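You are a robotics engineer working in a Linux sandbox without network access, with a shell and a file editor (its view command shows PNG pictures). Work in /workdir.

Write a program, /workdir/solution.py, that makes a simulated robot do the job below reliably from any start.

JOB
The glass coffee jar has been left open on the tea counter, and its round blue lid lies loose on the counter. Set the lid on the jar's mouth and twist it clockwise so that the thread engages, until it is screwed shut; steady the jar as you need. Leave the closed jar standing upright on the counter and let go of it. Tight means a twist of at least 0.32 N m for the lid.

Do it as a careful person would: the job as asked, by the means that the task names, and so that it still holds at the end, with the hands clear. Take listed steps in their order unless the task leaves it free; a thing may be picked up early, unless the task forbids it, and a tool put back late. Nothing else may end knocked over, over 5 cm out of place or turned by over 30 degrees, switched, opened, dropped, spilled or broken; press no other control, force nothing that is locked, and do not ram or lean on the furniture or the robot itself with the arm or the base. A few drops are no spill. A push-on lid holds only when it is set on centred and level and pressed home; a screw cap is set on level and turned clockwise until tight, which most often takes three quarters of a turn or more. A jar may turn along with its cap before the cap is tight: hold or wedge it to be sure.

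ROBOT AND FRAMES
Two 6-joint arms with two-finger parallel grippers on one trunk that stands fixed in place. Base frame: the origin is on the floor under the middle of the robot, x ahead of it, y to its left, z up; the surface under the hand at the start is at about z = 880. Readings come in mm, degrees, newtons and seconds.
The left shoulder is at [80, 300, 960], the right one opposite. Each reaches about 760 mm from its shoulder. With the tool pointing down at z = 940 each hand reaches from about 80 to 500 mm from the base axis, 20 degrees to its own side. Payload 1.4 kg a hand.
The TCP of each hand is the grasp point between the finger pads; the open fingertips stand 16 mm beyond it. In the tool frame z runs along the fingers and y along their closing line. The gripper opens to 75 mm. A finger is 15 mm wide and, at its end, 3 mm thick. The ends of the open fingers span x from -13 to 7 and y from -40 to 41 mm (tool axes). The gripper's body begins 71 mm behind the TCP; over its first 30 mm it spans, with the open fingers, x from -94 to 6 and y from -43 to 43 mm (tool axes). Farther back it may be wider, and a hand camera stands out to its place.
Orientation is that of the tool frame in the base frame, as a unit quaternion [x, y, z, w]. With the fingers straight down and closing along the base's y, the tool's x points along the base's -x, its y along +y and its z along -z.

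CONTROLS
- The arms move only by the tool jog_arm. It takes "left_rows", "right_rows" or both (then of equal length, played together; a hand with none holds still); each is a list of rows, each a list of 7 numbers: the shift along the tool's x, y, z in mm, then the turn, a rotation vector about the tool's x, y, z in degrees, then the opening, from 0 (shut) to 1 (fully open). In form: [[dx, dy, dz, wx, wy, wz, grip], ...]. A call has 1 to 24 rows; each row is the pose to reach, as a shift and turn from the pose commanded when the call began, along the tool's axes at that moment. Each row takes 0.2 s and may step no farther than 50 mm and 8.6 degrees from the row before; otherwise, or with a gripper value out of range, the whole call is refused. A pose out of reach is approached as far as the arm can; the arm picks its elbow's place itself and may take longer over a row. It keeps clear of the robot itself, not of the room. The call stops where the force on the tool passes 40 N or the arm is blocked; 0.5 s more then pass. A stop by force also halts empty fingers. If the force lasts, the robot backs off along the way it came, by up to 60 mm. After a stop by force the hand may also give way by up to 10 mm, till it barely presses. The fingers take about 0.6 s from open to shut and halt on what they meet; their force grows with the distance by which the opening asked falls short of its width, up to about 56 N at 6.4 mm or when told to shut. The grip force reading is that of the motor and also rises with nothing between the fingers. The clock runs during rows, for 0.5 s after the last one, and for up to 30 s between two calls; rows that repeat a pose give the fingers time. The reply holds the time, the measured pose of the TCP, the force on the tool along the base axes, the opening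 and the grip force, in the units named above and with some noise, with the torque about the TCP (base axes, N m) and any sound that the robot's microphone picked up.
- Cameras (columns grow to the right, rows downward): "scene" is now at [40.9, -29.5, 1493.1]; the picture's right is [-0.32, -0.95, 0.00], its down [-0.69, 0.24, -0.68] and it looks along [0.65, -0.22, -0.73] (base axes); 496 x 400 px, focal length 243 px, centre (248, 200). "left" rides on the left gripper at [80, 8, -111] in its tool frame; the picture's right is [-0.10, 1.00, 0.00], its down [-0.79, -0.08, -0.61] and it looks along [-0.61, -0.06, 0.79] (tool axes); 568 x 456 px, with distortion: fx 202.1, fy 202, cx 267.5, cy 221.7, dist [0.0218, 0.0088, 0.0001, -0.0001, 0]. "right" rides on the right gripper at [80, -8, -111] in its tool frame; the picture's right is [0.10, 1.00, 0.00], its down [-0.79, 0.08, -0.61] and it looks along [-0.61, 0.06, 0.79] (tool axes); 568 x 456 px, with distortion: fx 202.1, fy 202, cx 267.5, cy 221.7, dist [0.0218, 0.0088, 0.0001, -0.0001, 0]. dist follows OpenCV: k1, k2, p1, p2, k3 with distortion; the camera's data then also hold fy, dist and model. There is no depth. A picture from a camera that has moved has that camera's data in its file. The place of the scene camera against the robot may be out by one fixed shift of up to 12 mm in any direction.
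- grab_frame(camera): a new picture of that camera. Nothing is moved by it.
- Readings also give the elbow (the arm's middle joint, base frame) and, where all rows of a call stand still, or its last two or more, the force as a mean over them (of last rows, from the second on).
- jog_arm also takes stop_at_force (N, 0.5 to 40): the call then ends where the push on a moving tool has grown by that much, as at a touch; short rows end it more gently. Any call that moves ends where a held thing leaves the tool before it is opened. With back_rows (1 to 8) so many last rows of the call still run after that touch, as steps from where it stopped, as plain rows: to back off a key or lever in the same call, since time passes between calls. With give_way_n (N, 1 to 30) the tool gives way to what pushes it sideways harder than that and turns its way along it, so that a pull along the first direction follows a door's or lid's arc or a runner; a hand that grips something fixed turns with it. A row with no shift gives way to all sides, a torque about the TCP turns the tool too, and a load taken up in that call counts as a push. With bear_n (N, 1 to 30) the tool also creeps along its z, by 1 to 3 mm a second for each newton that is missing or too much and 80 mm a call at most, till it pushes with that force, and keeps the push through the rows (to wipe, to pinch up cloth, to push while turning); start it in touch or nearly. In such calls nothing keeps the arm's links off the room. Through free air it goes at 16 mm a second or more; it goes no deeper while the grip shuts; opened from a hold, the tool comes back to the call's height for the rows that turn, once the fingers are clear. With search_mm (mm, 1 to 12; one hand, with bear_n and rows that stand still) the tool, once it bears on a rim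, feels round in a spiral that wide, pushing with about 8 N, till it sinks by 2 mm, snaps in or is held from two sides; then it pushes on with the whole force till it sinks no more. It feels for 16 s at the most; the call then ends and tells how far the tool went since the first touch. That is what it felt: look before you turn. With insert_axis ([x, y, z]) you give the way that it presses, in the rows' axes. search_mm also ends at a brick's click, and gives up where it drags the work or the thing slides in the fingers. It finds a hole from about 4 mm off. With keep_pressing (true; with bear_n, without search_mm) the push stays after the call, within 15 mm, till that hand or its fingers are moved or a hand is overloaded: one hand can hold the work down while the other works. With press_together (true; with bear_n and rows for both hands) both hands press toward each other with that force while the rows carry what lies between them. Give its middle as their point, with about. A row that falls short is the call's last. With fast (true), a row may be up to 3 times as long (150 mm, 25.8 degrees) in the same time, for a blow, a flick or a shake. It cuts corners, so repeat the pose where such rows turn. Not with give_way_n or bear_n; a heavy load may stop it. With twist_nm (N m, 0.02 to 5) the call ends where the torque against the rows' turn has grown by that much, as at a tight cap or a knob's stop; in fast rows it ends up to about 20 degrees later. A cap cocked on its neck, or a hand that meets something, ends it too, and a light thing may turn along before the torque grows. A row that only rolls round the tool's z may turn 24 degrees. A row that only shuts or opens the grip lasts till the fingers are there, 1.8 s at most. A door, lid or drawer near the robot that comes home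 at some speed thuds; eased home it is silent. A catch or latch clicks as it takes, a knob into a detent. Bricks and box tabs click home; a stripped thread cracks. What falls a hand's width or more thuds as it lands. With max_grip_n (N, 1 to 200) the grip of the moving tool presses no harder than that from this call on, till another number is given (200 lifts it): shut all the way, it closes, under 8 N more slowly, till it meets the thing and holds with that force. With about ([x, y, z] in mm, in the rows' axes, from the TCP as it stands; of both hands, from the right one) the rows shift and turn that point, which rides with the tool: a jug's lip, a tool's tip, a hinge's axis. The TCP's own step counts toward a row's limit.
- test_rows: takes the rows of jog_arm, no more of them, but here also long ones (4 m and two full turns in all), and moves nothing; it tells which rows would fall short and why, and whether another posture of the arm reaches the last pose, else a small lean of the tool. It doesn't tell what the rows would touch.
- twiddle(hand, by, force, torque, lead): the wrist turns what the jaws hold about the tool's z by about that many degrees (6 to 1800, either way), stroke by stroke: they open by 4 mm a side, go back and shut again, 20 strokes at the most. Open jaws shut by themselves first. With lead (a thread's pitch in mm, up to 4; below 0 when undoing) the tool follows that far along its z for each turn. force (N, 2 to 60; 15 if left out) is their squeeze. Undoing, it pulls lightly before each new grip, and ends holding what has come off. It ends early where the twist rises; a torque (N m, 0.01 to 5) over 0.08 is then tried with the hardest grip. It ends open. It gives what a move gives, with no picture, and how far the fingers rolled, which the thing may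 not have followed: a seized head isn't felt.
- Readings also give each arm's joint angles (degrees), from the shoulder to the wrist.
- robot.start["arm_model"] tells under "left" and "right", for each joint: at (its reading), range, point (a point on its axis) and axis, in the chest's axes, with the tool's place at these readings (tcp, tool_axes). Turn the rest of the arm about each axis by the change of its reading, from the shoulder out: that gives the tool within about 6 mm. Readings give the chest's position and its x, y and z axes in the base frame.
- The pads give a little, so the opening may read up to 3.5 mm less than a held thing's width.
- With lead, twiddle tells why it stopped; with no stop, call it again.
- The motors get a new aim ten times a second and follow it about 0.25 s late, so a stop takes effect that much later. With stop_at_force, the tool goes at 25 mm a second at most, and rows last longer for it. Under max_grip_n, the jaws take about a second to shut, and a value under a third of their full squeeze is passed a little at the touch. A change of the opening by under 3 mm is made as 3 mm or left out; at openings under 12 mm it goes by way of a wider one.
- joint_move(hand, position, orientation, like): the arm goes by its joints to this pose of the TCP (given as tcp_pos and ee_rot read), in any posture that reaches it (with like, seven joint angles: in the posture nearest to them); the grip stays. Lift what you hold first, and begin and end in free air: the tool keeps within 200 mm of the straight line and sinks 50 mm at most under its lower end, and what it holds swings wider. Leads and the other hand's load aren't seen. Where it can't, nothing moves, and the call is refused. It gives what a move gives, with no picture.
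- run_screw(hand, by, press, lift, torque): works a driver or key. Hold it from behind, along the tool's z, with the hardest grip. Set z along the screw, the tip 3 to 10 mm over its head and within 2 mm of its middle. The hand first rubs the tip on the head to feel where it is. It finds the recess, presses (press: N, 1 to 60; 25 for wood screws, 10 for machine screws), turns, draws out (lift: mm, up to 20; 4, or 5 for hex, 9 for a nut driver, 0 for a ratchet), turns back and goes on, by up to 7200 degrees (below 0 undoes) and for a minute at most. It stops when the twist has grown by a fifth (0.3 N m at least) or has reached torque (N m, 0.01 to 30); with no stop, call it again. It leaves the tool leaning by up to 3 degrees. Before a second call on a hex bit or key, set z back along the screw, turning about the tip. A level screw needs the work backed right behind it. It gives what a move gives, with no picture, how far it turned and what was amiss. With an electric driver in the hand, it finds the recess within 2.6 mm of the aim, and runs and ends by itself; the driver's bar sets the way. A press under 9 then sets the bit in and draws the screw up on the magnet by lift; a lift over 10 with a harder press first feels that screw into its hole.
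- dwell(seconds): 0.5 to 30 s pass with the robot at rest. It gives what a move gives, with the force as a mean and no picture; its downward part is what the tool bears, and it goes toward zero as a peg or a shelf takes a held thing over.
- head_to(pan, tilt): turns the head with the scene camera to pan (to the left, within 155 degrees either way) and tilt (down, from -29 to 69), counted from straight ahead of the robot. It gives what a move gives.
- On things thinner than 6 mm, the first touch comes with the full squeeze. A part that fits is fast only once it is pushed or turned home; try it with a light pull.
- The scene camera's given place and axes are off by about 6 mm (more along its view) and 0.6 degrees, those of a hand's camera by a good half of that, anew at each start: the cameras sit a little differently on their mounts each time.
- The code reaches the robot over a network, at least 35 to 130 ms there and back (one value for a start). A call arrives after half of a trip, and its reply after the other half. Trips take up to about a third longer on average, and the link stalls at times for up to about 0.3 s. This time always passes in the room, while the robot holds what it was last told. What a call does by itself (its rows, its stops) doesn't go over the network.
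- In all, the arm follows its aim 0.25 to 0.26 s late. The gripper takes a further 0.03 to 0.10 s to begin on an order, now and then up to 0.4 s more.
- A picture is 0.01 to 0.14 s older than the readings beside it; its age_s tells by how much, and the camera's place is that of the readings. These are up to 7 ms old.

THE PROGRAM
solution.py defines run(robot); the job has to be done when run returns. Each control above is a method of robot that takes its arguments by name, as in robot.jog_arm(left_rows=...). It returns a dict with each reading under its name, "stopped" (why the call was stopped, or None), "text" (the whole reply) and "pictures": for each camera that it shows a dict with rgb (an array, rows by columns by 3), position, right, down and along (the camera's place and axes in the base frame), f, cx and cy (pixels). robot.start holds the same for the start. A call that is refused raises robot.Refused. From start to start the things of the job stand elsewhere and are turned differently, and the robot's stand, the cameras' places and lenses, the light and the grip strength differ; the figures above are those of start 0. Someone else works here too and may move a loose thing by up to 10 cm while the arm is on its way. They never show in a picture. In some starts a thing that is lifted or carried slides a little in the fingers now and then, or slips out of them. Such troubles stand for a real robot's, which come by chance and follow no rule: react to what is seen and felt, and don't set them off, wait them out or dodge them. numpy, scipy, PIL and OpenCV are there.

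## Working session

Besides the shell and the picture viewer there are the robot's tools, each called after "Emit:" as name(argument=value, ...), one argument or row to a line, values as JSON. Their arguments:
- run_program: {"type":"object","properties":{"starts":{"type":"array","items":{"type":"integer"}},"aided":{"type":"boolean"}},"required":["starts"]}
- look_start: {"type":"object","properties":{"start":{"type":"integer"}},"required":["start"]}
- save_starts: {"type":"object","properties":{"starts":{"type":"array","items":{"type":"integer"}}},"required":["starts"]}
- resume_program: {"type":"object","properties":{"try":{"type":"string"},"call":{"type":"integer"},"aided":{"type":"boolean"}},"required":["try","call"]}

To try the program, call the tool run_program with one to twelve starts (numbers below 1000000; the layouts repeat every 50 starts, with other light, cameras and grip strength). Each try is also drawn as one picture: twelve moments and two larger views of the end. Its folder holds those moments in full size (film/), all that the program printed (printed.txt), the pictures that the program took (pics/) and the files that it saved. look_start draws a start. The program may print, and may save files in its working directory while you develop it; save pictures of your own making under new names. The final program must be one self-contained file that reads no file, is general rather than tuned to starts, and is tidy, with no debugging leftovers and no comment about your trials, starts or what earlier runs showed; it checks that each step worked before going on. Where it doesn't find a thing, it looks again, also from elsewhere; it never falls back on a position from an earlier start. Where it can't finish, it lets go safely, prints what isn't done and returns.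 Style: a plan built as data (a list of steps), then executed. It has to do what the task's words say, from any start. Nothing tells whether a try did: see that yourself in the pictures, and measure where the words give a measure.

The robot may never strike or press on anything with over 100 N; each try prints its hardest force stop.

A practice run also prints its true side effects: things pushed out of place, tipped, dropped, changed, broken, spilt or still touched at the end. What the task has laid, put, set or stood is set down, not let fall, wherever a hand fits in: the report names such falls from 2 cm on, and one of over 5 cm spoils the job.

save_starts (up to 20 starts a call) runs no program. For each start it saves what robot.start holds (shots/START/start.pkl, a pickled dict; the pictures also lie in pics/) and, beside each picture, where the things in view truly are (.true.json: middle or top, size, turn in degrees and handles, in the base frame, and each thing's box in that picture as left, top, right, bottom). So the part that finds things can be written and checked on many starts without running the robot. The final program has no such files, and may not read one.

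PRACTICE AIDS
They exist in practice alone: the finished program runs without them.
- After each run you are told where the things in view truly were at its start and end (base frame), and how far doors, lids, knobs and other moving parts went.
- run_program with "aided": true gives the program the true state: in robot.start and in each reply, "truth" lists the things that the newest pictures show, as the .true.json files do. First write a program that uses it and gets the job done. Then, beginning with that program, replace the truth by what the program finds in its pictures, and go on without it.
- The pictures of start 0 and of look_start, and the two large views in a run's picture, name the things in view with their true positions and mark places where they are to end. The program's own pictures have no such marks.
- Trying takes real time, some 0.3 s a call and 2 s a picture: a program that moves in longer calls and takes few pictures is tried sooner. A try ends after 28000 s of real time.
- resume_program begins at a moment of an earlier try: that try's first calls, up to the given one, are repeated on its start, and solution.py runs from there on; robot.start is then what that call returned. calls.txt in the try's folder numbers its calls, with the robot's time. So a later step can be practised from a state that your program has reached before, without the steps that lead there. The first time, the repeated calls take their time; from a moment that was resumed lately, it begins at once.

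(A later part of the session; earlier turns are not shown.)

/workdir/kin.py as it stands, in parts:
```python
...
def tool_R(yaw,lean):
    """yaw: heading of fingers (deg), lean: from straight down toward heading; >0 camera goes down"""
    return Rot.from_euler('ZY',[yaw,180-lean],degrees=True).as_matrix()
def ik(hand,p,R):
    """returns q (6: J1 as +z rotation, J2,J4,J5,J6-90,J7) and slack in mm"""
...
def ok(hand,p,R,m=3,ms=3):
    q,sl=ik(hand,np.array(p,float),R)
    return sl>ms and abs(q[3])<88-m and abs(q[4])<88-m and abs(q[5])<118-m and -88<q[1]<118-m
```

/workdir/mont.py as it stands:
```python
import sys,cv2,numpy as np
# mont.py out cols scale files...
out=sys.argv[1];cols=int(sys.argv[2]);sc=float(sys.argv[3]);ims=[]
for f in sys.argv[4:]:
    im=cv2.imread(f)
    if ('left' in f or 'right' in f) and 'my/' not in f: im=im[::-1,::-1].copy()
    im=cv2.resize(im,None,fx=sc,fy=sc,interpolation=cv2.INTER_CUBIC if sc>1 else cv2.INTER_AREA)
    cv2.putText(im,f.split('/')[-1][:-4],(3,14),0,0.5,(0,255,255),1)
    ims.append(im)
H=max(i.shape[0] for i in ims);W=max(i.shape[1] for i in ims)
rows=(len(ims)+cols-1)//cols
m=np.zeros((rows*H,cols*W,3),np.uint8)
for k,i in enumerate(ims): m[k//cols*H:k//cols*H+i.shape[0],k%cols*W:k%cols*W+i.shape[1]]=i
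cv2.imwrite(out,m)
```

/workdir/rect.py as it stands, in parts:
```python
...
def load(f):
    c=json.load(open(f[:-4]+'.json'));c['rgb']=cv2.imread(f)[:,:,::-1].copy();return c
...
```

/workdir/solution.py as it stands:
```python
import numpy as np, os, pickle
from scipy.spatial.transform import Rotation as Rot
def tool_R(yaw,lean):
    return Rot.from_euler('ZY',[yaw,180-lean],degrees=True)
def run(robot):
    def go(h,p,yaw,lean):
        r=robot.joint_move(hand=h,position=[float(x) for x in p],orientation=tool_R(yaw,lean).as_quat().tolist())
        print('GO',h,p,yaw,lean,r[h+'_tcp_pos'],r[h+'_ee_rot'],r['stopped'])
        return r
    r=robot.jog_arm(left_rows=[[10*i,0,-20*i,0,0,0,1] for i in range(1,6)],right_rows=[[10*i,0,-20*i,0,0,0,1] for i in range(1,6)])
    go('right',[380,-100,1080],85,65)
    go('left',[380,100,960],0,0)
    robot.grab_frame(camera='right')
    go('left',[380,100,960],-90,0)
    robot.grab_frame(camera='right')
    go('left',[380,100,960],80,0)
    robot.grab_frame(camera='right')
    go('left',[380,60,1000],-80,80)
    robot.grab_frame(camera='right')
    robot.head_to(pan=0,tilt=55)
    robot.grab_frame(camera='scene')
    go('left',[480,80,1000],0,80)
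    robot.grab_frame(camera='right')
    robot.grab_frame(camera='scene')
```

View /workdir/my/m.png

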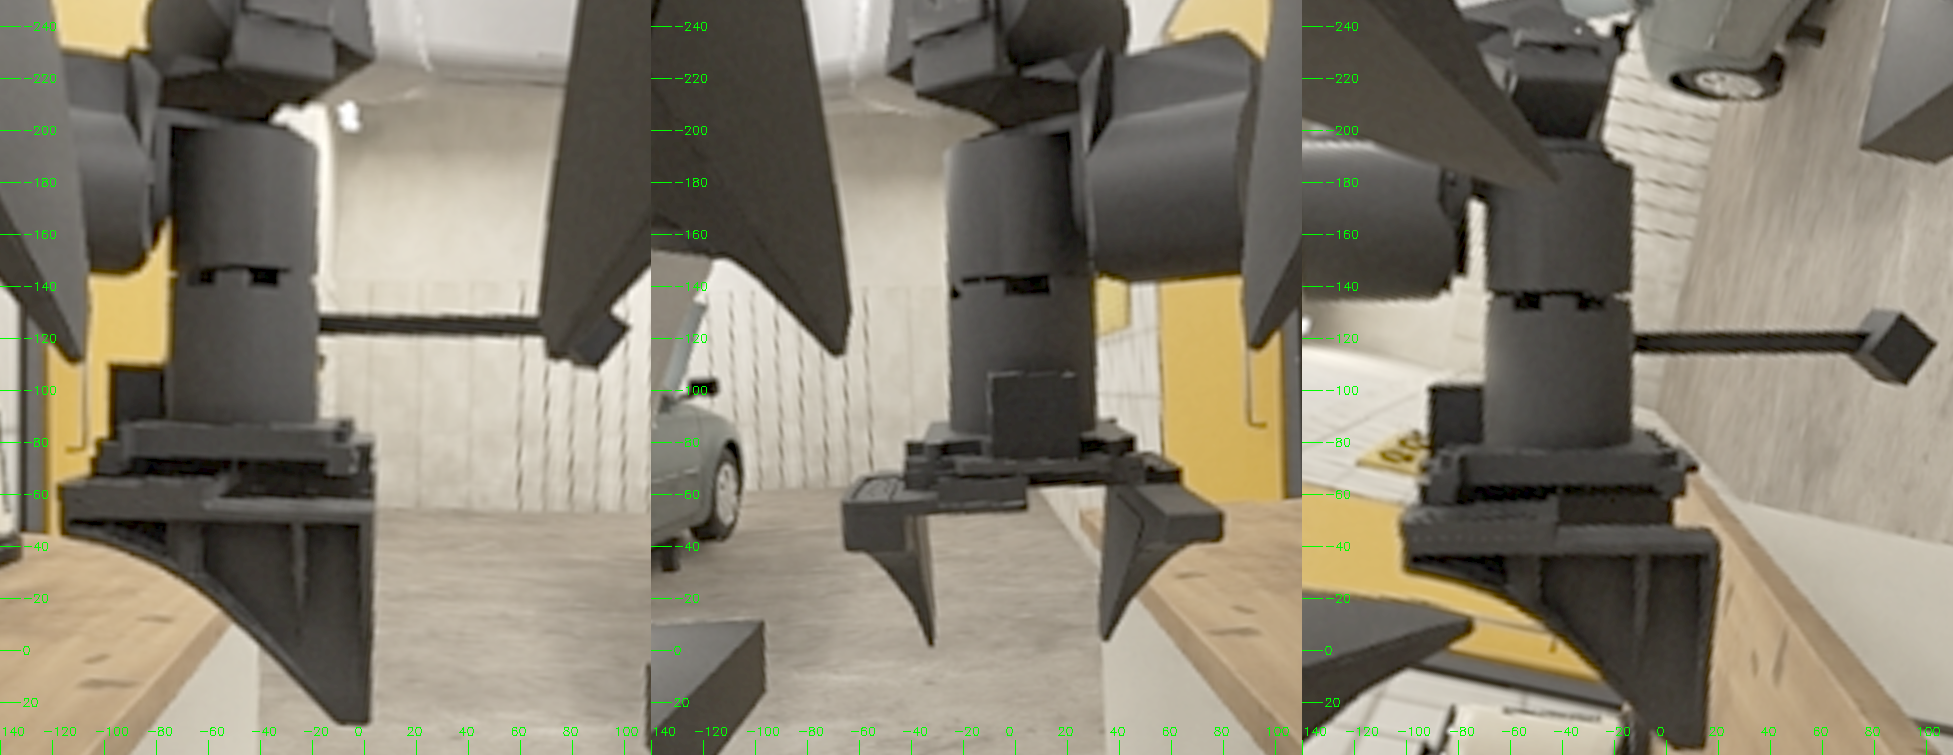

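```bash
cd /workdir
cat > vis.py <<'E'
import numpy as np, cv2
from scipy.spatial.transform import Rotation as Rot
UP=np.array([0,0,1.])
def unit(v): return v/np.linalg.norm(v,axis=-1,keepdims=True)
class View:
    def __init__(s,pic):
        s.rgb=np.ascontiguousarray(pic['rgb']);s.pos=np.array(pic['position'],float)
        s.R=Rot.from_matrix(np.column_stack([pic['right'],pic['down'],pic['along']])).as_matrix()
        s.R_read=s.R.copy()
        s.f=np.array([pic['f'],pic.get('fy',pic['f'])]);s.c=np.array([pic['cx'],pic['cy']])-0.5
        s.k=np.array(pic.get('dist',[0]*5),float)
    def _bend(s,xy):
        k1,k2,p1,p2,k3=s.k;x,y=xy[...,0],xy[...,1];r2=x*x+y*y;g=1+r2*(k1+r2*(k2+r2*k3))
        return np.stack([x*g+2*p1*x*y+p2*(r2+2*x*x),y*g+p1*(r2+2*y*y)+2*p2*x*y],-1)
    def project(s,P):
        d=(P-s.pos)@s.R
        return s._bend(d[...,:2]/np.maximum(d[...,2:],1e-3))*s.f+s.c
    def rays(s,uv):
        t=(np.asarray(uv,float)-s.c)/s.f;xy=t.copy()
        for _ in range(12): xy+=0.8*(t-s._bend(xy))
        return unit(np.concatenate([xy,np.ones_like(xy[...,:1])],-1))@s.R.T
def segments(v,own=None):
    g=cv2.cvtColor(v.rgb,cv2.COLOR_RGB2GRAY)
    g=np.clip(g*(130/np.percentile(g,70)),0,255).astype(np.uint8)
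    L=cv2.createLineSegmentDetector(cv2.LSD_REFINE_STD,0.8,0.8,1.0).detect(g)[0].reshape(-1,2,2)
    L=L[np.linalg.norm(L[:,0]-L[:,1],axis=1)>14]
    if own is not None:
        m=L.mean(1).astype(int);L=L[~own[m[:,1].clip(0,own.shape[0]-1),m[:,0].clip(0,own.shape[1]-1)]]
    return L
def level(v,room_yaw=None,own=None,dbg=False):
    L=segments(v,own);r=v.rays(L);n=unit(np.cross(r[:,0],r[:,1]));mid=unit(r.sum(1))
    ln=np.linalg.norm(L[:,0]-L[:,1],axis=1)
    def res(A):   # A: (...,3,3) columns room axes
        a=np.einsum('ni,...ik->...nk',n,A);c=np.einsum('ni,...ik->...nk',mid,A)
        return a/np.sqrt(np.maximum(1-c*c,0.02))
    g=np.radians(np.arange(-9,9.1,1.5));gy=np.radians(np.arange(-9,9.1,1.5)+room_yaw) if room_yaw is not None else np.radians(np.arange(-45,45,1.5))
    G=np.stack(np.meshgrid(gy,g,g),-1).reshape(-1,3)
    A=Rot.from_euler('zxy',G).as_matrix()
    sc=(np.exp(-0.5*(np.abs(res(A)).min(-1)/0.022)**2)*ln).sum(-1)
    A=A[sc.argmax()]
    for s in (0.03,0.02,0.015,0.01,0.01,0.01,0.01):
        e=res(A);k=np.abs(e).argmin(1);e=e[np.arange(len(k)),k];d=A.T[k]
        sig=np.hypot(s,0.3/ln)
        w=np.minimum(ln,90)/(1+(e/sig)**2)**2*(np.abs(e)<4*sig)/sig**2
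        J=np.cross(d,n)/np.sqrt(np.maximum(1-(mid*d).sum(1)**2,0.02))[:,None]
        H=J.T@(J*w[:,None])/30+np.eye(3)/0.1**2
        A=Rot.from_rotvec(-np.linalg.solve(H,J.T@(w*e)/30)).as_matrix()@A
    sd=np.degrees(np.sqrt(np.diag(np.linalg.inv(H))))
    if dbg: return A,sd,L,k,np.abs(e)<2*sig
    return A,sd
def own_mask(shape):
    m=np.zeros(shape[:2],np.uint8)
    cv2.fillPoly(m,[np.array([[195,180],[350,180],[455,295],[410,400],[370,456],[175,456],[140,400],[100,295]])],1)
    return m>0
E
cat > t2.py <<'E'
from vis import *
from rect import load
import glob,sys,time
np.set_printoptions(precision=2,suppress=True)
ims=[]
for f in sorted(glob.glob('runs/003_start0/pics/*.png')):
    v=View(load(f));t=time.time()
    A,sd,L,k,inl=level(v,None if 'scene' in f else -6.9,None if 'scene' in f else own_mask(v.rgb.shape),True)
    E=Rot.from_matrix(A)*Rot.from_euler('z',6.9,degrees=True)
    print(f,Rot.from_matrix(A).as_euler('zxy',degrees=True),sd,inl.sum(),len(L),round(time.time()-t,2))
    im=v.rgb[:,:,::-1].copy()
    for l,kk,i in zip(L,k,inl): cv2.line(im,tuple(l[0].astype(int)),tuple(l[1].astype(int)),[(0,0,255),(0,255,0),(255,0,0)][kk] if i else (0,255,255),1)
    if 'scene' not in f and '000' not in f: ims.append(im[::-1,::-1])
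cv2.imwrite('my/m.png',np.hstack([ims[0],ims[3],ims[4]]))
E
python3 t2.py
```

```text
runs/003_start0/pics/000_left.png [-4.5  -0.2  -3.28] [0.18 0.15 0.16] 65 185 0.19
runs/003_start0/pics/000_right.png [-9.58  2.57 -1.92] [0.13 0.12 0.12] 66 183 0.13
runs/003_start0/pics/000_scene.png [-6.98  0.49 -0.41] [0.08 0.1  0.13] 189 322 0.99
runs/003_start0/pics/003_right.png [-6.94  3.42 -0.75] [0.1  0.14 0.07] 102 250 0.13
runs/003_start0/pics/005_right.png [-6.51  3.54 -0.57] [0.1  0.11 0.08] 97 245 0.13
runs/003_start0/pics/008_right.png [-6.81  3.72 -0.73] [0.1  0.15 0.1 ] 91 229 0.12
runs/003_start0/pics/011_left.png [-5.31 -3.73 -2.18] [0.11 0.09 0.12] 111 221 0.11
runs/003_start0/pics/012_right.png [-6.64  2.94 -0.29] [0.1  0.1  0.11] 79 246 0.13
runs/003_start0/pics/014_scene.png [-6.94  0.55 -0.16] [0.06 0.1  0.16] 139 283 0.71
```

View /workdir/my/m.png

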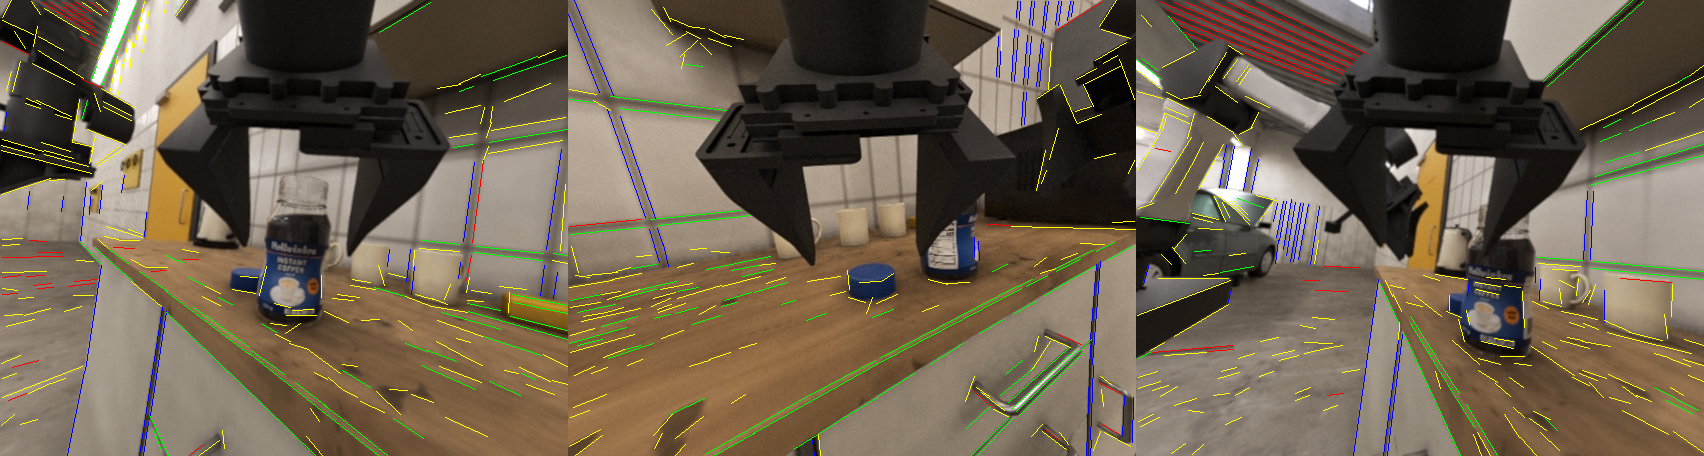

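```bash
cd /workdir; cat >> vis.py <<'E'
def straighten(v,room_yaw,own=None):
    A,sd=level(v,room_yaw,own)
    v.fix=Rot.from_euler('z',room_yaw,degrees=True).as_matrix()@A.T
    v.R=v.fix@v.R_read;v.sd=sd
    return v
def front(v,foot,w=60,z0=-20,z1=180,s=5):
    d=unit((foot-v.pos)*[1,1,0]);r=np.array([d[1],-d[0],0])
    U,Z=np.meshgrid(np.arange(-w,w,1/s),np.arange(z1,z0,-1/s))
    uv=v.project(foot+U[...,None]*r+Z[...,None]*UP).astype(np.float32)
    im=cv2.remap(v.rgb,uv[...,0],uv[...,1],cv2.INTER_CUBIC)
    im=(255*(im/255.)**0.7).astype(np.uint8)
    for z in range(0,z1,10):
        y=int((z1-z)*s);cv2.line(im,(0,y),(20,y),(0,255,0),1);cv2.putText(im,str(z),(22,y+4),0,0.4,(0,255,0),1)
    for u in (-40,-30,0,30,40):
        x=int((u+w)*s)
        for y in range(0,im.shape[0],12): im[y:y+2,x]=(0,255,0)
    return im
E
cat > t3.py <<'E'
from vis import *
from rect import load
P='runs/003_start0/pics/'
ims=[]
for f in('003_right.png','005_right.png','008_right.png'):
    v=View(load(P+f));straighten(v,-6.9,own_mask(v.rgb.shape))
    ims.append(front(v,np.array([550,-88,884.])));print(v.pos)
cv2.imwrite('my/m.png',np.hstack(ims)[:,:,::-1])
E
python3 t3.py
```

```text
[ 340.7 -218.3  986.6]
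[ 373.6 -200.6 1028.1]
[ 375.4 -198.9  963.5]
```

View /workdir/my/m.png

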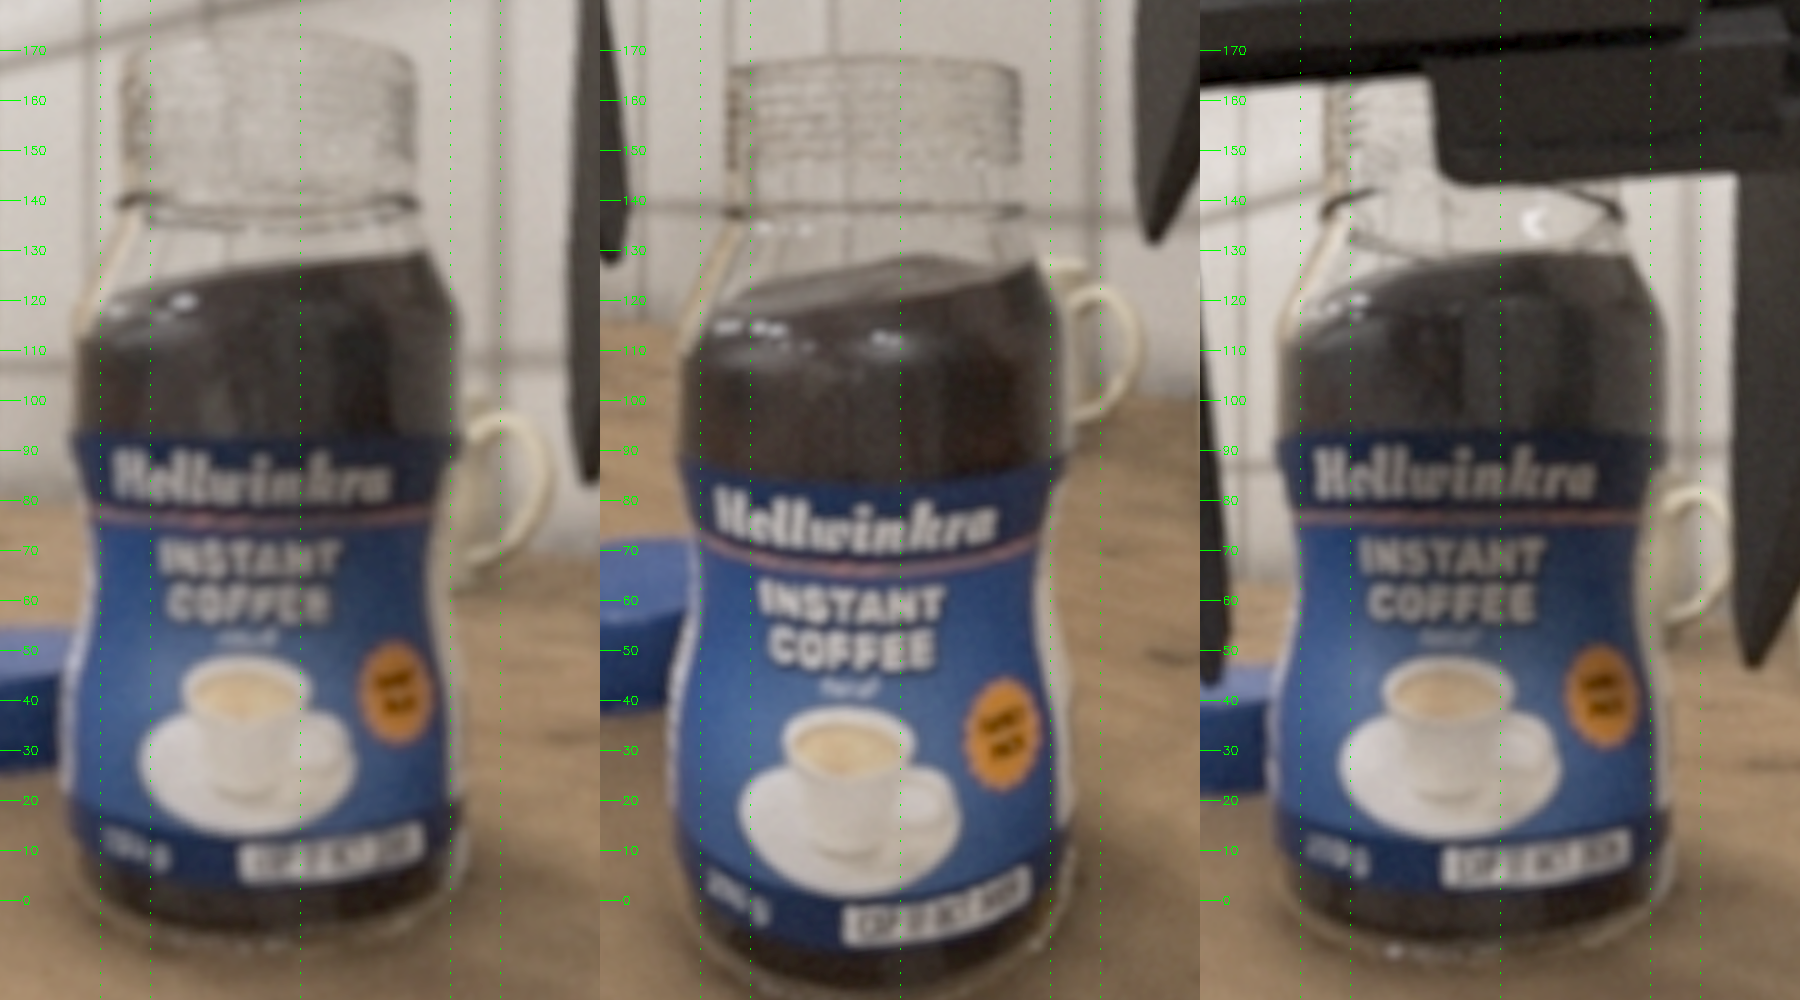

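```bash
cd /workdir; cat > t4.py <<'E'
from vis import *
import pickle
rows=[]
for cam in('left','right'):
    ims=[];acc=0
    for s in range(40):
        d=pickle.load(open(f'shots/{s}/start.pkl','rb'));p=d['pictures'][cam]
        if s<4: print(cam,p['f'],p['cx'],p['cy'],p['dist'],p['rgb'].shape,d['pictures']['scene']['f'])
        if s<4:
            v=View(p);R=Rot.from_quat(d[cam+'_ee_rot']).as_matrix();t=np.array(d[cam+'_tcp_pos'])
            print('  mount',((v.pos-t)@R).round(1))
            c=v.project(t).astype(int)
            im=cv2.resize(p['rgb'][c[1]-40:c[1]+60,c[0]-80:c[0]+80],None,fx=3,fy=3,interpolation=cv2.INTER_CUBIC)
            im=(255*(im/255.)**0.7).astype(np.uint8)
            for y in(-37.5,37.5):
                for P in([5,y,16],[-10,y,16],[-40,y,-20]):
                    u=(v.project(t+R@P)-c+[80,40]+0.5)*3
                    cv2.circle(im,tuple(u.astype(int)),2,(255,0,0),-1)
            ims.append(im)
    rows.append(np.hstack(ims))
cv2.imwrite('my/m.png',np.vstack(rows)[:,:,::-1])
E
python3 t4.py
```

```text
left 202.1 267.5 221.7 [ 0.0218  0.0088  0.0001 -0.0001  0.    ] (456, 568, 3) 242.6
  mount [  80.5    7.6 -110.7]
left 202.1 267.5 221.7 [ 0.0218  0.0088  0.0001 -0.0001  0.    ] (456, 568, 3) 196.2
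  mount [  80.3    7.7 -110.6]
left 202.1 267.5 221.7 [ 0.0218  0.0088  0.0001 -0.0001  0.    ] (456, 568, 3) 204.1
  mount [  80.6    7.3 -110.7]
left 202.1 267.5 221.7 [ 0.0218  0.0088  0.0001 -0.0001  0.    ] (456, 568, 3) 198.1
  mount [  80.5    7.2 -110.5]
right 202.1 267.5 221.7 [ 0.0218  0.0088  0.0001 -0.0001  0.    ] (456, 568, 3) 242.6
  mount [  80.6   -8.6 -111.6]
right 202.1 267.5 221.7 [ 0.0218  0.0088  0.0001 -0.0001  0.    ] (456, 568, 3) 196.2
  mount [  80.8   -8.6 -111.2]
right 202.1 267.5 221.7 [ 0.0218  0.0088  0.0001 -0.0001  0.    ] (456, 568, 3) 204.1
  mount [  80.9   -9.  -111.4]
right 202.1 267.5 221.7 [ 0.0218  0.0088  0.0001 -0.0001  0.    ] (456, 568, 3) 198.1
  mount [  80.9   -8.6 -111.5]
```

View /workdir/my/m.png

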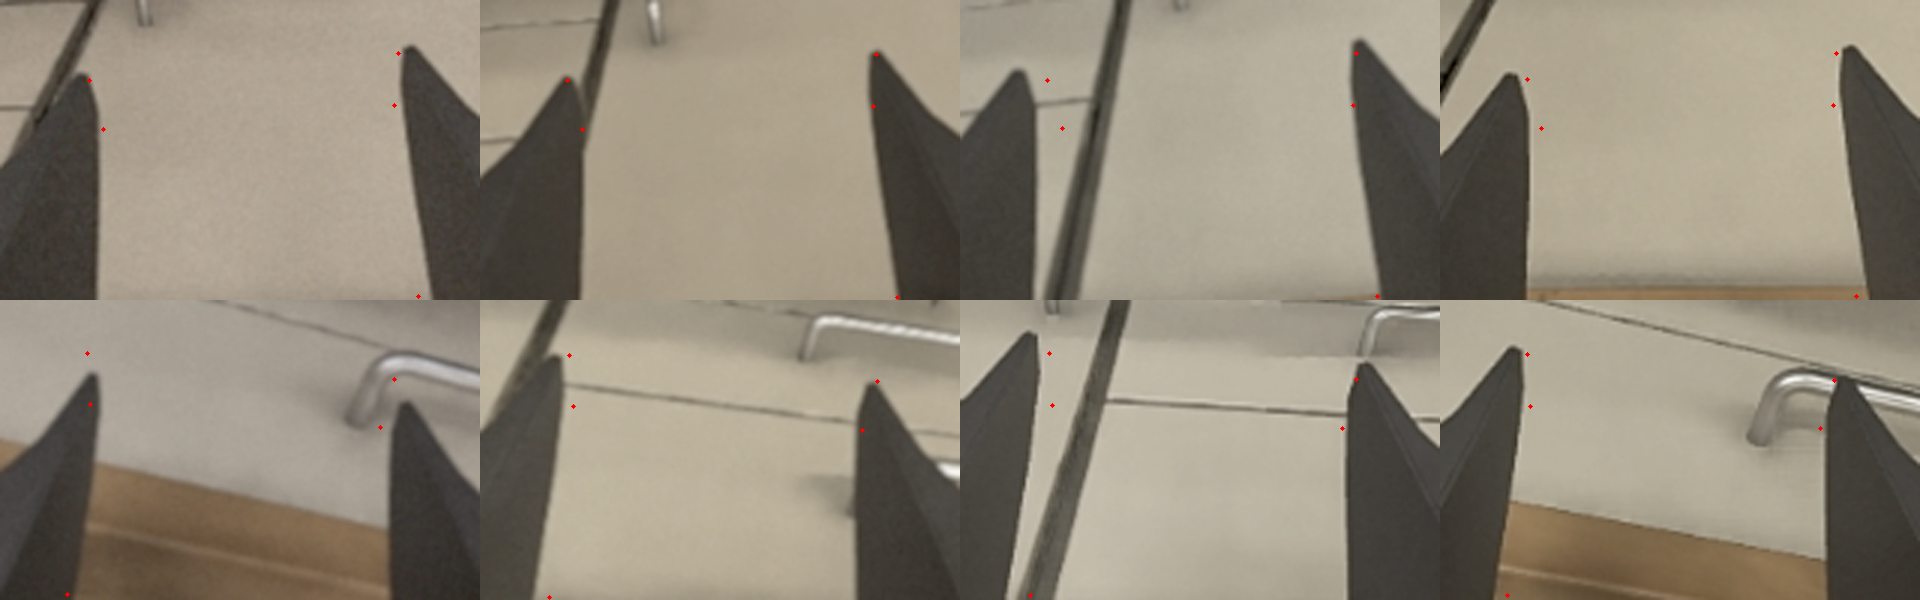

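```bash
cd /workdir; cat > p1.py <<'E'
"""Screw the blue lid onto the coffee jar."""
import cv2
import numpy as np
from scipy.spatial.transform import Rotation as Rot

UP = np.array([0.0, 0.0, 1.0])
FLAT = np.array([1.0, 1.0, 0.0])

# Sizes of the things, in mm.
COUNTER_Z = 880.0
COUNTER_THICKNESS = 38.0
LID_RADIUS, LID_HEIGHT = 32.5, 26.0
JAR_HEIGHT = 163.0
JAR_PROFILE = np.array([(0, 33), (4, 36.5), (14, 39.5), (30, 39.7), (40, 38.6), (50, 36.3), (61, 34.8), (70, 35.6),
                        (80, 37.4), (88, 38.5), (108, 38.2), (114, 37), (133, 29), (163, 29)], float)
LABEL_SPAN = (14.0, 88.0)
GLASS_WALL = 1.4


def unit(v):
    return v / np.linalg.norm(v, axis=-1, keepdims=True)


def heading_vector(degrees):
    return np.array([np.cos(np.radians(degrees)), np.sin(np.radians(degrees)), 0.0])


def heading_of(v):
    return np.degrees(np.arctan2(v[1], v[0]))


def grid(*axes):
    return np.stack(np.meshgrid(*axes, indexing="ij"), -1).reshape(-1, len(axes))


def steps_within(reach, step):
    n = int(round(reach / step))
    return step * np.arange(-n, n + 1)


# ---------------------------------------------------------------- pictures

class View:
    """A picture with its camera, and how light and how blue each pixel is."""

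    def __init__(self, picture):
        self.rgb = np.ascontiguousarray(picture["rgb"])
        self.eye = np.array(picture["position"], float)
        self.axes = Rot.from_matrix(np.column_stack([picture[k] for k in ("right", "down", "along")])).as_matrix()
        self.focal = np.array([picture["f"], picture.get("fy", picture["f"])])
        self.centre = np.array([picture["cx"], picture["cy"]]) - 0.5
        self.dist = np.array(picture.get("dist", np.zeros(5)), float)
        self.hidden = np.zeros(self.rgb.shape[:2], np.float32)
        colour = cv2.GaussianBlur(self.rgb.astype(np.float32), (0, 0), 0.6)
        pixels = colour[::3, ::3].reshape(-1, 3)
        level = pixels.sum(1)
        pale = pixels[(level > np.percentile(level, 60)) & (np.ptp(pixels, axis=1) < 0.12 * level)]
        white = np.median(pale, axis=0) if len(pale) > 200 else np.full(3, np.percentile(level, 80) / 3)
        colour /= np.maximum(white, 1).astype(np.float32)
        self.light = colour.mean(2)
        self.blue = (colour[..., 2] - colour[..., 0]) / (colour[..., 2] + colour[..., 0] + 0.1)
        self.colour = colour

    def _distort(self, xy):
        k1, k2, p1, p2, k3 = self.dist
        x, y = xy[..., 0], xy[..., 1]
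        r2 = x * x + y * y
        gain = 1 + r2 * (k1 + r2 * (k2 + r2 * k3))
        return np.stack([x * gain + 2 * p1 * x * y + p2 * (r2 + 2 * x * x),
                         y * gain + p1 * (r2 + 2 * y * y) + 2 * p2 * x * y], -1)

    def project(self, points):
        local = (points - self.eye) @ self.axes
        xy = np.clip(local[..., :2] / np.maximum(local[..., 2:], 1.0), -4, 4)
        return self._distort(xy) * self.focal + self.centre

    def rays(self, pixels):
        seen = (pixels - self.centre) / self.focal
        xy = seen.copy()
        for _ in range(12):
            xy += 0.8 * (seen - self._distort(xy))
        return unit(np.concatenate([xy, np.ones_like(xy[..., :1])], -1)) @ self.axes.T

    @staticmethod
    def sample(image, pixels, outside=0.0):
        flat = pixels.reshape(-1, 2).astype(np.float32)
        padded = np.concatenate([flat, np.zeros((-len(flat) % 1024, 2), np.float32)]).reshape(-1, 1024, 2)
        values = cv2.remap(image, padded, None, cv2.INTER_LINEAR, borderValue=outside)
        return values.reshape(-1, *image.shape[2:])[:len(flat)].reshape(pixels.shape[:-1] + image.shape[2:])

    def visible(self, pixels):
        return self.sample(self.hidden, pixels, outside=1.0) < 0.01


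def room_axes(view, yaws):
    """The room's axes as this view has them, from its straight lines; also their uncertainty in degrees."""
    grey = np.clip(view.light * 170, 0, 255).astype(np.uint8)
    found = cv2.createLineSegmentDetector(cv2.LSD_REFINE_STD, 0.9, 0.6, 1.0).detect(grey)[0]
    lines = np.zeros((0, 2, 2)) if found is None else found.reshape(-1, 2, 2).astype(float)
    length = np.linalg.norm(lines[:, 0] - lines[:, 1], axis=1)
    keep = length > 14
    if keep.sum() < 10:
        return np.eye(3), np.inf
    keep &= view.visible(lines.mean(1))
    rays, length = view.rays(lines[keep]), length[keep]
    normal, middle = unit(np.cross(rays[:, 0], rays[:, 1])), unit(rays.sum(1))

    def spread(axes):
        return np.sqrt(np.maximum(1 - (middle @ axes) ** 2, 0.02))

    tilts = steps_within(9, 1.5)
    options = Rot.from_euler("zxy", grid(yaws, tilts, tilts), degrees=True).as_matrix()
    misfit = np.abs(normal @ options / spread(options)).min(-1)
    axes = options[(np.exp(-0.5 * (misfit / 0.022) ** 2) @ length).argmax()]
    each = np.arange(len(length))
    for width in (0.03, 0.02, 0.015, 0.01, 0.01, 0.01):
        errors = normal @ axes / spread(axes)
        which = np.abs(errors).argmin(1)
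        error, sigma = errors[each, which], np.hypot(width, 0.3 / length)
        weight = np.minimum(length, 90) / 30 / (sigma * (1 + (error / sigma) ** 2)) ** 2
        slope = np.cross(axes.T[which], normal) / spread(axes)[each, which][:, None]
        information = slope.T @ (slope * weight[:, None]) + 100 * np.eye(3)
        axes = Rot.from_rotvec(-np.linalg.solve(information, slope.T @ (weight * error))).as_matrix() @ axes
    return axes, np.degrees(np.sqrt(np.diag(np.linalg.inv(information)).max()))


# ---------------------------------------------------------------- the counter, seen from the head

def jar_radius(height):
    return np.interp(height, *JAR_PROFILE.T)


def ramp(value, low, high):
    return np.clip((value - low) / (high - low), 0, 1).astype(np.float32)


def front_edge(view, room_yaw):
    """Distance of the counter's front edge from the base, along the room's depth; None if it isn't seen."""
    inward, along = heading_vector(room_yaw), heading_vector(room_yaw + 90)
    depths, sideways = np.arange(300.0, 700.0), np.arange(-260.0, 260.0, 4)
    points = depths[:, None, None] * inward + sideways[:, None] * along + (COUNTER_Z - COUNTER_THICKNESS) * UP
    wood = np.median(-view.sample(view.blue, view.project(points)), axis=1)
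    rise = np.convolve(wood, np.r_[np.ones(10), 0, -np.ones(10)] / 10, "same")[12:-12]
    return depths[12 + rise.argmax()] if rise.max() > 0.08 else None


def best_place(view, places, patches):
    """The place where a thing's patches (across, height, toward the eye; image; weight) match best, and its score."""
    toward = unit((view.eye - places) * FLAT)
    across = np.cross(UP, toward)
    score = 0.0
    for offsets, image, weight in patches:
        points = (places[:, None] + offsets[:, :1] * across[:, None] + offsets[:, 1:2] * UP
                  + offsets[:, 2:] * toward[:, None])
        score = score + weight * view.sample(image, view.project(points)).mean(1)
    return places[score.argmax()], score.max()


def ring(radius, height, angles):
    """Points round an upright axis; angle 0 faces the eye."""
    radius, height, angles = np.broadcast_arrays(radius, height, np.radians(angles))
    return np.stack([radius * np.sin(angles), height, radius * np.cos(angles)], -1).reshape(-1, 3)


def lid_patches(view):
    blue = ramp(view.blue, 0.0, 0.4)
    inside = np.vstack([ring(np.array([[12.0], [28.0]]), LID_HEIGHT, np.arange(0, 360, 30)),
                        ring(LID_RADIUS - 1, np.array([[5.0], [16.0]]), np.arange(-60, 61, 20))])
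    outside = np.vstack([ring(LID_RADIUS + 6, 0.0, np.arange(-90, 91, 20)),
                         ring(LID_RADIUS + 6, LID_HEIGHT + 3, np.arange(90, 271, 20))])
    return [(inside, blue, 1.0), (outside, blue, -0.5), (outside, 1 - ramp(view.light, 0.15, 0.3), -0.5)]


def jar_patches(view):
    dark = 1 - ramp(view.light, 0.2, 0.45)
    wood = ramp(-view.blue, 0.05, 0.2) * (1 - dark)
    label = np.maximum(ramp(view.blue, 0.05, 0.25), ramp(view.light, 0.45, 0.7) * (1 - wood))
    angles = np.arange(-60, 61, 15)
    heights = np.arange(22.0, 75.0, 10)[:, None]
    coffee = np.vstack([ring(37.0, np.array([[93.0], [101.0], [109.0]]), angles), ring(37.0, 9.0, angles)])
    sides = np.arange(5.0, 115.0, 10)[:, None]
    outside = np.vstack([ring(jar_radius(sides) + 7, sides, np.array([-90, 90])), ring(44.0, 0.0, angles)])
    return [(coffee, dark, 0.6), (ring(jar_radius(heights), heights, angles), label, 0.4),
            (outside, np.maximum(dark, ramp(view.blue, 0.05, 0.25)), -0.6)]


def search_counter(view, patches, places):
    """Where on the counter, among and around the places, the patches match best; and the score."""
    place, _ = best_place(view, places, patches)
    return best_place(view, place + grid(steps_within(7, 1), steps_within(7, 1), [0.0]), patches)
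E
cat > t5.py <<'E'
from p1 import *
import pickle,json,time,glob
np.set_printoptions(precision=1,suppress=True,linewidth=200)
for s in sorted(int(p.split('/')[1]) for p in glob.glob('shots/*/start.pkl')):
    d=pickle.load(open(f'shots/{s}/start.pkl','rb'));t0=time.time()
    o={x['name']:x for x in json.load(open(f'shots/{s}/pics/000_scene.true.json'))['things']}
    v=View(d['pictures']['scene'])
    A,sd=room_axes(v,steps_within(30,1.5));yaw=heading_of(A[:,0])
    v.axes=Rot.from_euler('z',yaw,degrees=True).as_matrix()@A.T@v.axes
    e=front_edge(v,yaw)
    inw,al=heading_vector(yaw),heading_vector(yaw+90)
    g=grid(np.arange(20,330,6),np.arange(-420,400,6))
    places=(e+g[:,:1])*inw+g[:,1:]*al+COUNTER_Z*UP
    l,sl=search_counter(v,lid_patches(v),places);j,sj=search_counter(v,jar_patches(v),places)
    dr=o.get('tea counter drawer 1')
    lt=np.array(o['lid']['centre']);jt=np.array(o['coffee jar']['centre'])
    print(s,'yaw %.1f'%yaw,'%.1f'%heading_of(-np.array(dr['axis'])) if dr else '-','sd %.2f'%sd,'edge',e,'lid',(l-lt)[:2],'%.2f'%sl,'jar',(j-jt)[:2],'%.2f'%sj,'jar-edge %.0f lid-edge %.0f'%(j@inw-e,l@inw-e),'edge-handle %.0f'%((jt-dr['handles'][0])@inw-(j@inw-e)) if dr else '','t %.1f'%(time.time()-t0))
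E
python3 t5.py
```

```text
0 yaw -6.9 -6.9 sd 0.13 edge 493.0 lid [14.2 -2.7] 0.92 jar [11.  -3.2] 0.89 jar-edge 75 lid-edge 104 edge-handle 22 t 0.6
1 yaw -3.3 -3.4 sd 0.13 edge 533.0 lid [5.8 4.4] 0.83 jar [0.  3.4] 0.77 jar-edge 57 lid-edge 108 edge-handle 22 t 0.6
2 yaw 2.2 2.3 sd 0.16 edge 532.0 lid [ 7.3 -5.5] 0.85 jar [  4.2 -10.9] 0.73 jar-edge 60 lid-edge 105 edge-handle 22 t 0.5
3 yaw -4.1 -4.0 sd 0.16 edge 505.0 lid [19.3 -9.6] 0.93 jar [ 18.4 -11.1] 0.64 jar-edge 73 lid-edge 106 edge-handle 18 t 0.4
4 yaw 3.1 3.4 sd 0.14 edge 501.0 lid [ 8.3 -6.9] 0.88 jar [  4.7 -13.7] 0.68 jar-edge 64 lid-edge 105 edge-handle 22 t 0.4
5 yaw 0.2 0.6 sd 0.12 edge 539.0 lid [ 7.5 -2.3] 0.83 jar [ 8.1 -2.4] 0.78 jar-edge 69 lid-edge 101 edge-handle 22 t 0.5
6 yaw 0.9 0.6 sd 0.12 edge 453.0 lid [4.  6.9] 0.86 jar [1.5 4.1] 0.76 jar-edge 47 lid-edge 104 edge-handle 22 t 0.4
7 yaw 6.9 6.3 sd 0.14 edge 477.0 lid [4.5 8. ] 0.86 jar [3.2 9.4] 0.77 jar-edge 55 lid-edge 102 edge-handle 25 t 0.4
8 yaw -5.6 -5.8 sd 0.13 edge 488.0 lid [5.8 1.1] 0.80 jar [-1.3 -4. ] 0.77 jar-edge 43 lid-edge 109 edge-handle 22 t 0.4
9 yaw 6.6 6.9 sd 0.14 edge 480.0 lid [7.6 5.6] 0.89 jar [6.7 6.2] 0.80 jar-edge 86 lid-edge 102 edge-handle 22 t 0.3
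10 yaw 0.5 0.6 sd 0.13 edge 530.0 lid [17.3  8.6] 0.84 jar [18.1  2.3] 0.56 jar-edge 82 lid-edge 105 edge-handle 18 t 0.5
11 yaw 2.8 - sd 0.13 edge 555.0 lid [11.9  3.5] 0.93 jar [ 6.4 -4.4] 0.87 jar-edge 56 lid-edge 105  t 0.4
12 yaw 3.5 3.4 sd 0.13 edge 487.0 lid [3.8 3.5] 0.90 jar [ 2.  -0.8] 0.81 jar-edge 79 lid-edge 105 edge-handle 22 t 0.4
13 yaw 2.9 3.4 sd 0.15 edge 456.0 lid [7.8 7.1] 0.83 jar [5.7 6.6] 0.58 jar-edge 89 lid-edge 107 edge-handle 18 t 0.4
14 yaw 2.2 - sd 0.17 edge 541.0 lid [ 9.  -0.6] 0.79 jar [1.9 0.1] 0.76 jar-edge 66 lid-edge 106  t 0.4
15 yaw 0.8 1.1 sd 0.12 edge 465.0 lid [10.6  2. ] 0.94 jar [12.2 -5.2] 0.61 jar-edge 90 lid-edge 105 edge-handle 18 t 0.5
16 yaw 0.0 0.6 sd 0.12 edge 479.0 lid [ 7.  -0.7] 0.88 jar [ 4.  -1.7] 0.79 jar-edge 29 lid-edge 104 edge-handle 22 t 0.3
17 yaw 2.9 4.0 sd 0.14 edge 537.0 lid [22.  -7.4] 0.88 jar [ 13.  -16.4] 0.84 jar-edge 37 lid-edge 106 edge-handle 24 t 0.4
18 yaw 0.8 0.6 sd 0.13 edge 488.0 lid [11.4 -4.6] 0.81 jar [ 8.9 -4.2] 0.67 jar-edge 57 lid-edge 106 edge-handle 22 t 0.4
19 yaw 4.8 4.6 sd 0.13 edge 514.0 lid [12.4  4.9] 0.89 jar [11.9 -0.1] 0.74 jar-edge 57 lid-edge 104 edge-handle 21 t 0.4
20 yaw 7.1 - sd 0.14 edge 520.0 lid [12.7  4.1] 0.85 jar [11.2  1.9] 0.84 jar-edge 65 lid-edge 104  t 0.4
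21 yaw -6.2 -6.3 sd 0.14 edge 545.0 lid [4.3 2.7] 0.85 jar [3.4 2.5] 0.82 jar-edge 38 lid-edge 102 edge-handle 23 t 0.5
22 yaw -2.6 -2.3 sd 0.14 edge 471.0 lid [9.8 1.1] 0.87 jar [ 6.8 -3.8] 0.65 jar-edge 35 lid-edge 105 edge-handle 21 t 0.4
23 yaw 2.7 - sd 0.15 edge 514.0 lid [ 4.6 -3.7] 0.77 jar [-1.9 -2.3] 0.80 jar-edge 44 lid-edge 108  t 0.4
24 yaw 6.3 6.3 sd 0.14 edge 513.0 lid [16.8 -3.9] 0.86 jar [13.1 -7.1] 0.81 jar-edge 67 lid-edge 104 edge-handle 23 t 0.4
25 yaw 1.8 1.7 sd 0.14 edge 490.0 lid [-0.8  1.5] 0.83 jar [-4.   3.3] 0.78 jar-edge 35 lid-edge 103 edge-handle 24 t 0.4
26 yaw 0.7 0.6 sd 0.13 edge 527.0 lid [17.5 10.2] 0.85 jar [18.   4.7] 0.55 jar-edge 67 lid-edge 106 edge-handle 19 t 0.5
27 yaw -3.7 -3.4 sd 0.13 edge 467.0 lid [ 6.5 -9.3] 0.90 jar [  3.5 -11.5] 0.84 jar-edge 82 lid-edge 106 edge-handle 19 t 0.4
28 yaw -2.2 -2.9 sd 0.14 edge 495.0 lid [7.4 2.9] 0.82 jar [ 4.4 -3.3] 0.75 jar-edge 63 lid-edge 105 edge-handle 23 t 0.4
29 yaw 3.3 2.9 sd 0.14 edge 476.0 lid [18.   7.4] 0.89 jar [18.  -3.8] 0.63 jar-edge 76 lid-edge 105 edge-handle 20 t 0.4
30 yaw -4.0 -4.0 sd 0.12 edge 471.0 lid [9.8 4.9] 0.83 jar [6.6 4.5] 0.81 jar-edge 72 lid-edge 104 edge-handle 23 t 0.4
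31 yaw -4.2 -4.6 sd 0.12 edge 487.0 lid [-1.5 -3. ] 0.88 jar [-4.3 -4.9] 0.79 jar-edge 66 lid-edge 102 edge-handle 25 t 0.5
32 yaw -1.5 -1.1 sd 0.13 edge 516.0 lid [  4.  -11.4] 0.81 jar [-0.6 -9.8] 0.78 jar-edge 80 lid-edge 103 edge-handle 25 t 0.4
33 yaw -5.9 -6.9 sd 0.18 edge 537.0 lid [7.5 4. ] 0.80 jar [9.1 1.9] 0.73 jar-edge 80 lid-edge 103 edge-handle 22 t 0.4
34 yaw -6.1 -6.3 sd 0.14 edge 527.0 lid [ 7.2 -8.8] 0.88 jar [  6.3 -13.5] 0.68 jar-edge 59 lid-edge 104 edge-handle 20 t 0.4
35 yaw 4.1 4.6 sd 0.16 edge 534.0 lid [17.4  3. ] 0.89 jar [15.5  1.4] 0.63 jar-edge 62 lid-edge 106 edge-handle 19 t 0.3
36 yaw -5.1 -4.6 sd 0.15 edge 468.0 lid [14.   2.2] 0.89 jar [11.4  2. ] 0.74 jar-edge 37 lid-edge 105 edge-handle 20 t 0.4
37 yaw -6.2 -6.3 sd 0.14 edge 546.0 lid [17.5 -1.3] 0.85 jar [11.6 -5.5] 0.70 jar-edge 28 lid-edge 106 edge-handle 23 t 0.5
38 yaw 6.2 6.3 sd 0.14 edge 506.0 lid [ 9.  -1.8] 0.88 jar [ 6.7 -3. ] 0.82 jar-edge 58 lid-edge 105 edge-handle 21 t 0.4
39 yaw -2.6 -3.4 sd 0.14 edge 466.0 lid [9.5 4.5] 0.82 jar [5.3 0.5] 0.73 jar-edge 39 lid-edge 107 edge-handle 23 t 0.4
```

```bash
cd /workdir; cat > p3.py <<'E'


# ---------------------------------------------------------------- the hands

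def tool_turn(heading, lean):
    """Fingers along this heading, leaning up from straight down by this much, closing line level."""
    return Rot.from_euler("ZY", [heading, 180 - lean], degrees=True)


class Hand:
    """One arm. It keeps the commanded pose, and how the hand truly stands against its readings."""

    def __init__(self, robot, side, readings):
        self.robot, self.side, self.readings = robot, side, readings
        self.aim, self.aim_turn, self.opening = self.place, self.read_turn, 1.0
        self.skew = Rot.identity()
        first = View(robot.start["pictures"][side])
        self.mount = self.read_turn.inv().apply(first.eye - self.place)
        self.mount_turn = self.read_turn.inv() * Rot.from_matrix(first.axes)
        self.mount_error = np.zeros(3)

    def reading(self, name):
        return np.array(self.readings[f"{self.side}_{name}"], float)

    @property
    def place(self):
        return self.reading("tcp_pos")

    @property
    def read_turn(self):
        return Rot.from_quat(self.reading("ee_rot"))

    @property
    def turn(self):
        return self.read_turn * self.skew

    @property
    def gap(self):
        return float(self.reading("finger_gap"))

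    def play(self, poses, **options):
        """Run through commanded poses (place, turn), one a row. Returns why it was stopped, if it was."""
        for first in range(0, len(poses), MAX_ROWS):
            part, back = poses[first:first + MAX_ROWS], self.aim_turn.inv()
            rows = [[*map(float, back.apply(place - self.aim)), *map(float, (back * turn).as_rotvec(degrees=True)),
                     self.opening] for place, turn in part]
            self.readings.update(self.robot.jog_arm(**{f"{self.side}_rows": rows}, **options))
            if self.readings["stopped"]:
                self.aim, self.aim_turn = self.place, self.read_turn
                return self.readings["stopped"]
            self.aim, self.aim_turn = part[-1]
        return None

    def line(self, place, turn, step, step_degrees=6.0):
        rotation = (turn * self.aim_turn.inv()).as_rotvec()
        count = int(max(np.linalg.norm(place - self.aim) / step, np.degrees(np.linalg.norm(rotation)) / step_degrees)) + 1
        return [(self.aim + share * (place - self.aim), Rot.from_rotvec(share * rotation) * self.aim_turn)
                for share in np.arange(1, count + 1) / count]

    def travel(self, place, turn=None, step=25.0, **options):
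        """Go straight to a place and a true orientation."""
        turn = self.aim_turn if turn is None else turn * self.skew.inv()
        return self.play(self.line(place, turn, step), **options)

    def shift(self, by, turn=None, step=8.0, **options):
        """Move the command by a vector, and by what the true orientation lacks of the given one."""
        aim_turn = self.aim_turn if turn is None else turn * self.turn.inv() * self.aim_turn
        return self.play(self.line(self.aim + by, aim_turn, step), **options)

    def grip(self, opening, force=200):
        self.opening = opening
        return self.play([(self.aim, self.aim_turn)] * 2, max_grip_n=force)
E
sed -i 's/^GLASS_WALL = 1.4/GLASS_WALL = 1.4\nMAX_ROWS = 24/' p1.py
cat > x1.py <<'E'

def survey(robot):
    v=View(robot.grab_frame(camera='scene')['pictures']['scene'])
    A,sd=room_axes(v,steps_within(30,1.5));yaw=heading_of(A[:,0])
    v.axes=Rot.from_euler('z',yaw,degrees=True).as_matrix()@A.T@v.axes
    e=front_edge(v,yaw)
    inw,al=heading_vector(yaw),heading_vector(yaw+90)
    g=grid(np.arange(20,330,6),np.arange(-420,400,6))
    places=(e+g[:,:1])*inw+g[:,1:]*al+COUNTER_Z*UP
    l,sl=search_counter(v,lid_patches(v),places);j,sj=search_counter(v,jar_patches(v),places)
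    return yaw,e,l,j
def run(robot):
    import pickle
    np.set_printoptions(precision=1,suppress=True,linewidth=200)
    rd=dict(robot.start);L=Hand(robot,'left',rd);R=Hand(robot,'right',rd)
    log=[]
    def look(h,tag):
        r=robot.grab_frame(camera=h.side);log.append(dict(tag=tag,side=h.side,pic=r['pictures'][h.side],truth=r.get('truth'),tcp=h.place,q=h.read_turn.as_quat(),gap=h.gap,yaw=yaw))
    for h,s in((L,1),(R,-1)): h.travel(np.array([330,320*s,1040.]),tool_turn(0,40))
    robot.head_to(pan=-3,tilt=50)
    yaw,e,lid,jar=survey(robot);print(yaw,e,lid,jar)
    hd=heading_of(jar-[60,-300,0])
    R.travel(jar+152*UP-heading_vector(hd)*90,tool_turn(hd,62));look(R,'jar')
    print('R',R.place-R.aim)
    hd=heading_of(lid-[60,300,0])
    L.travel(lid+70*UP-heading_vector(hd)*70,tool_turn(hd,52));look(L,'lid')
    L.travel(lid+40*UP-heading_vector(hd)*60,tool_turn(hd,52));look(L,'lid')
    print('L',L.place-L.aim)
    if True:
      for ax in (0,1,2):
        out=[]
        for d in (1,1,1,1,1,1,-1,-1,-1,-1,-1,-1):
            p=L.place;L.shift(np.eye(3)[ax]*d);out.append((L.place-p)[ax])
        print(ax,np.array(out),L.place-L.aim)
    L.travel(np.array([330,320,1040.]),tool_turn(0,40))
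    R.travel(jar+152*UP-heading_vector(yaw+20)*110,tool_turn(yaw+20,90))
    R.travel(jar+58*UP-heading_vector(yaw+20)*90,tool_turn(yaw+20,90));look(R,'jar')
    pickle.dump(dict(log=log,start=robot.start),open('log.pkl','wb'))
E
cat p1.py p3.py x1.py > solution.py
```

```text
(no output)
```

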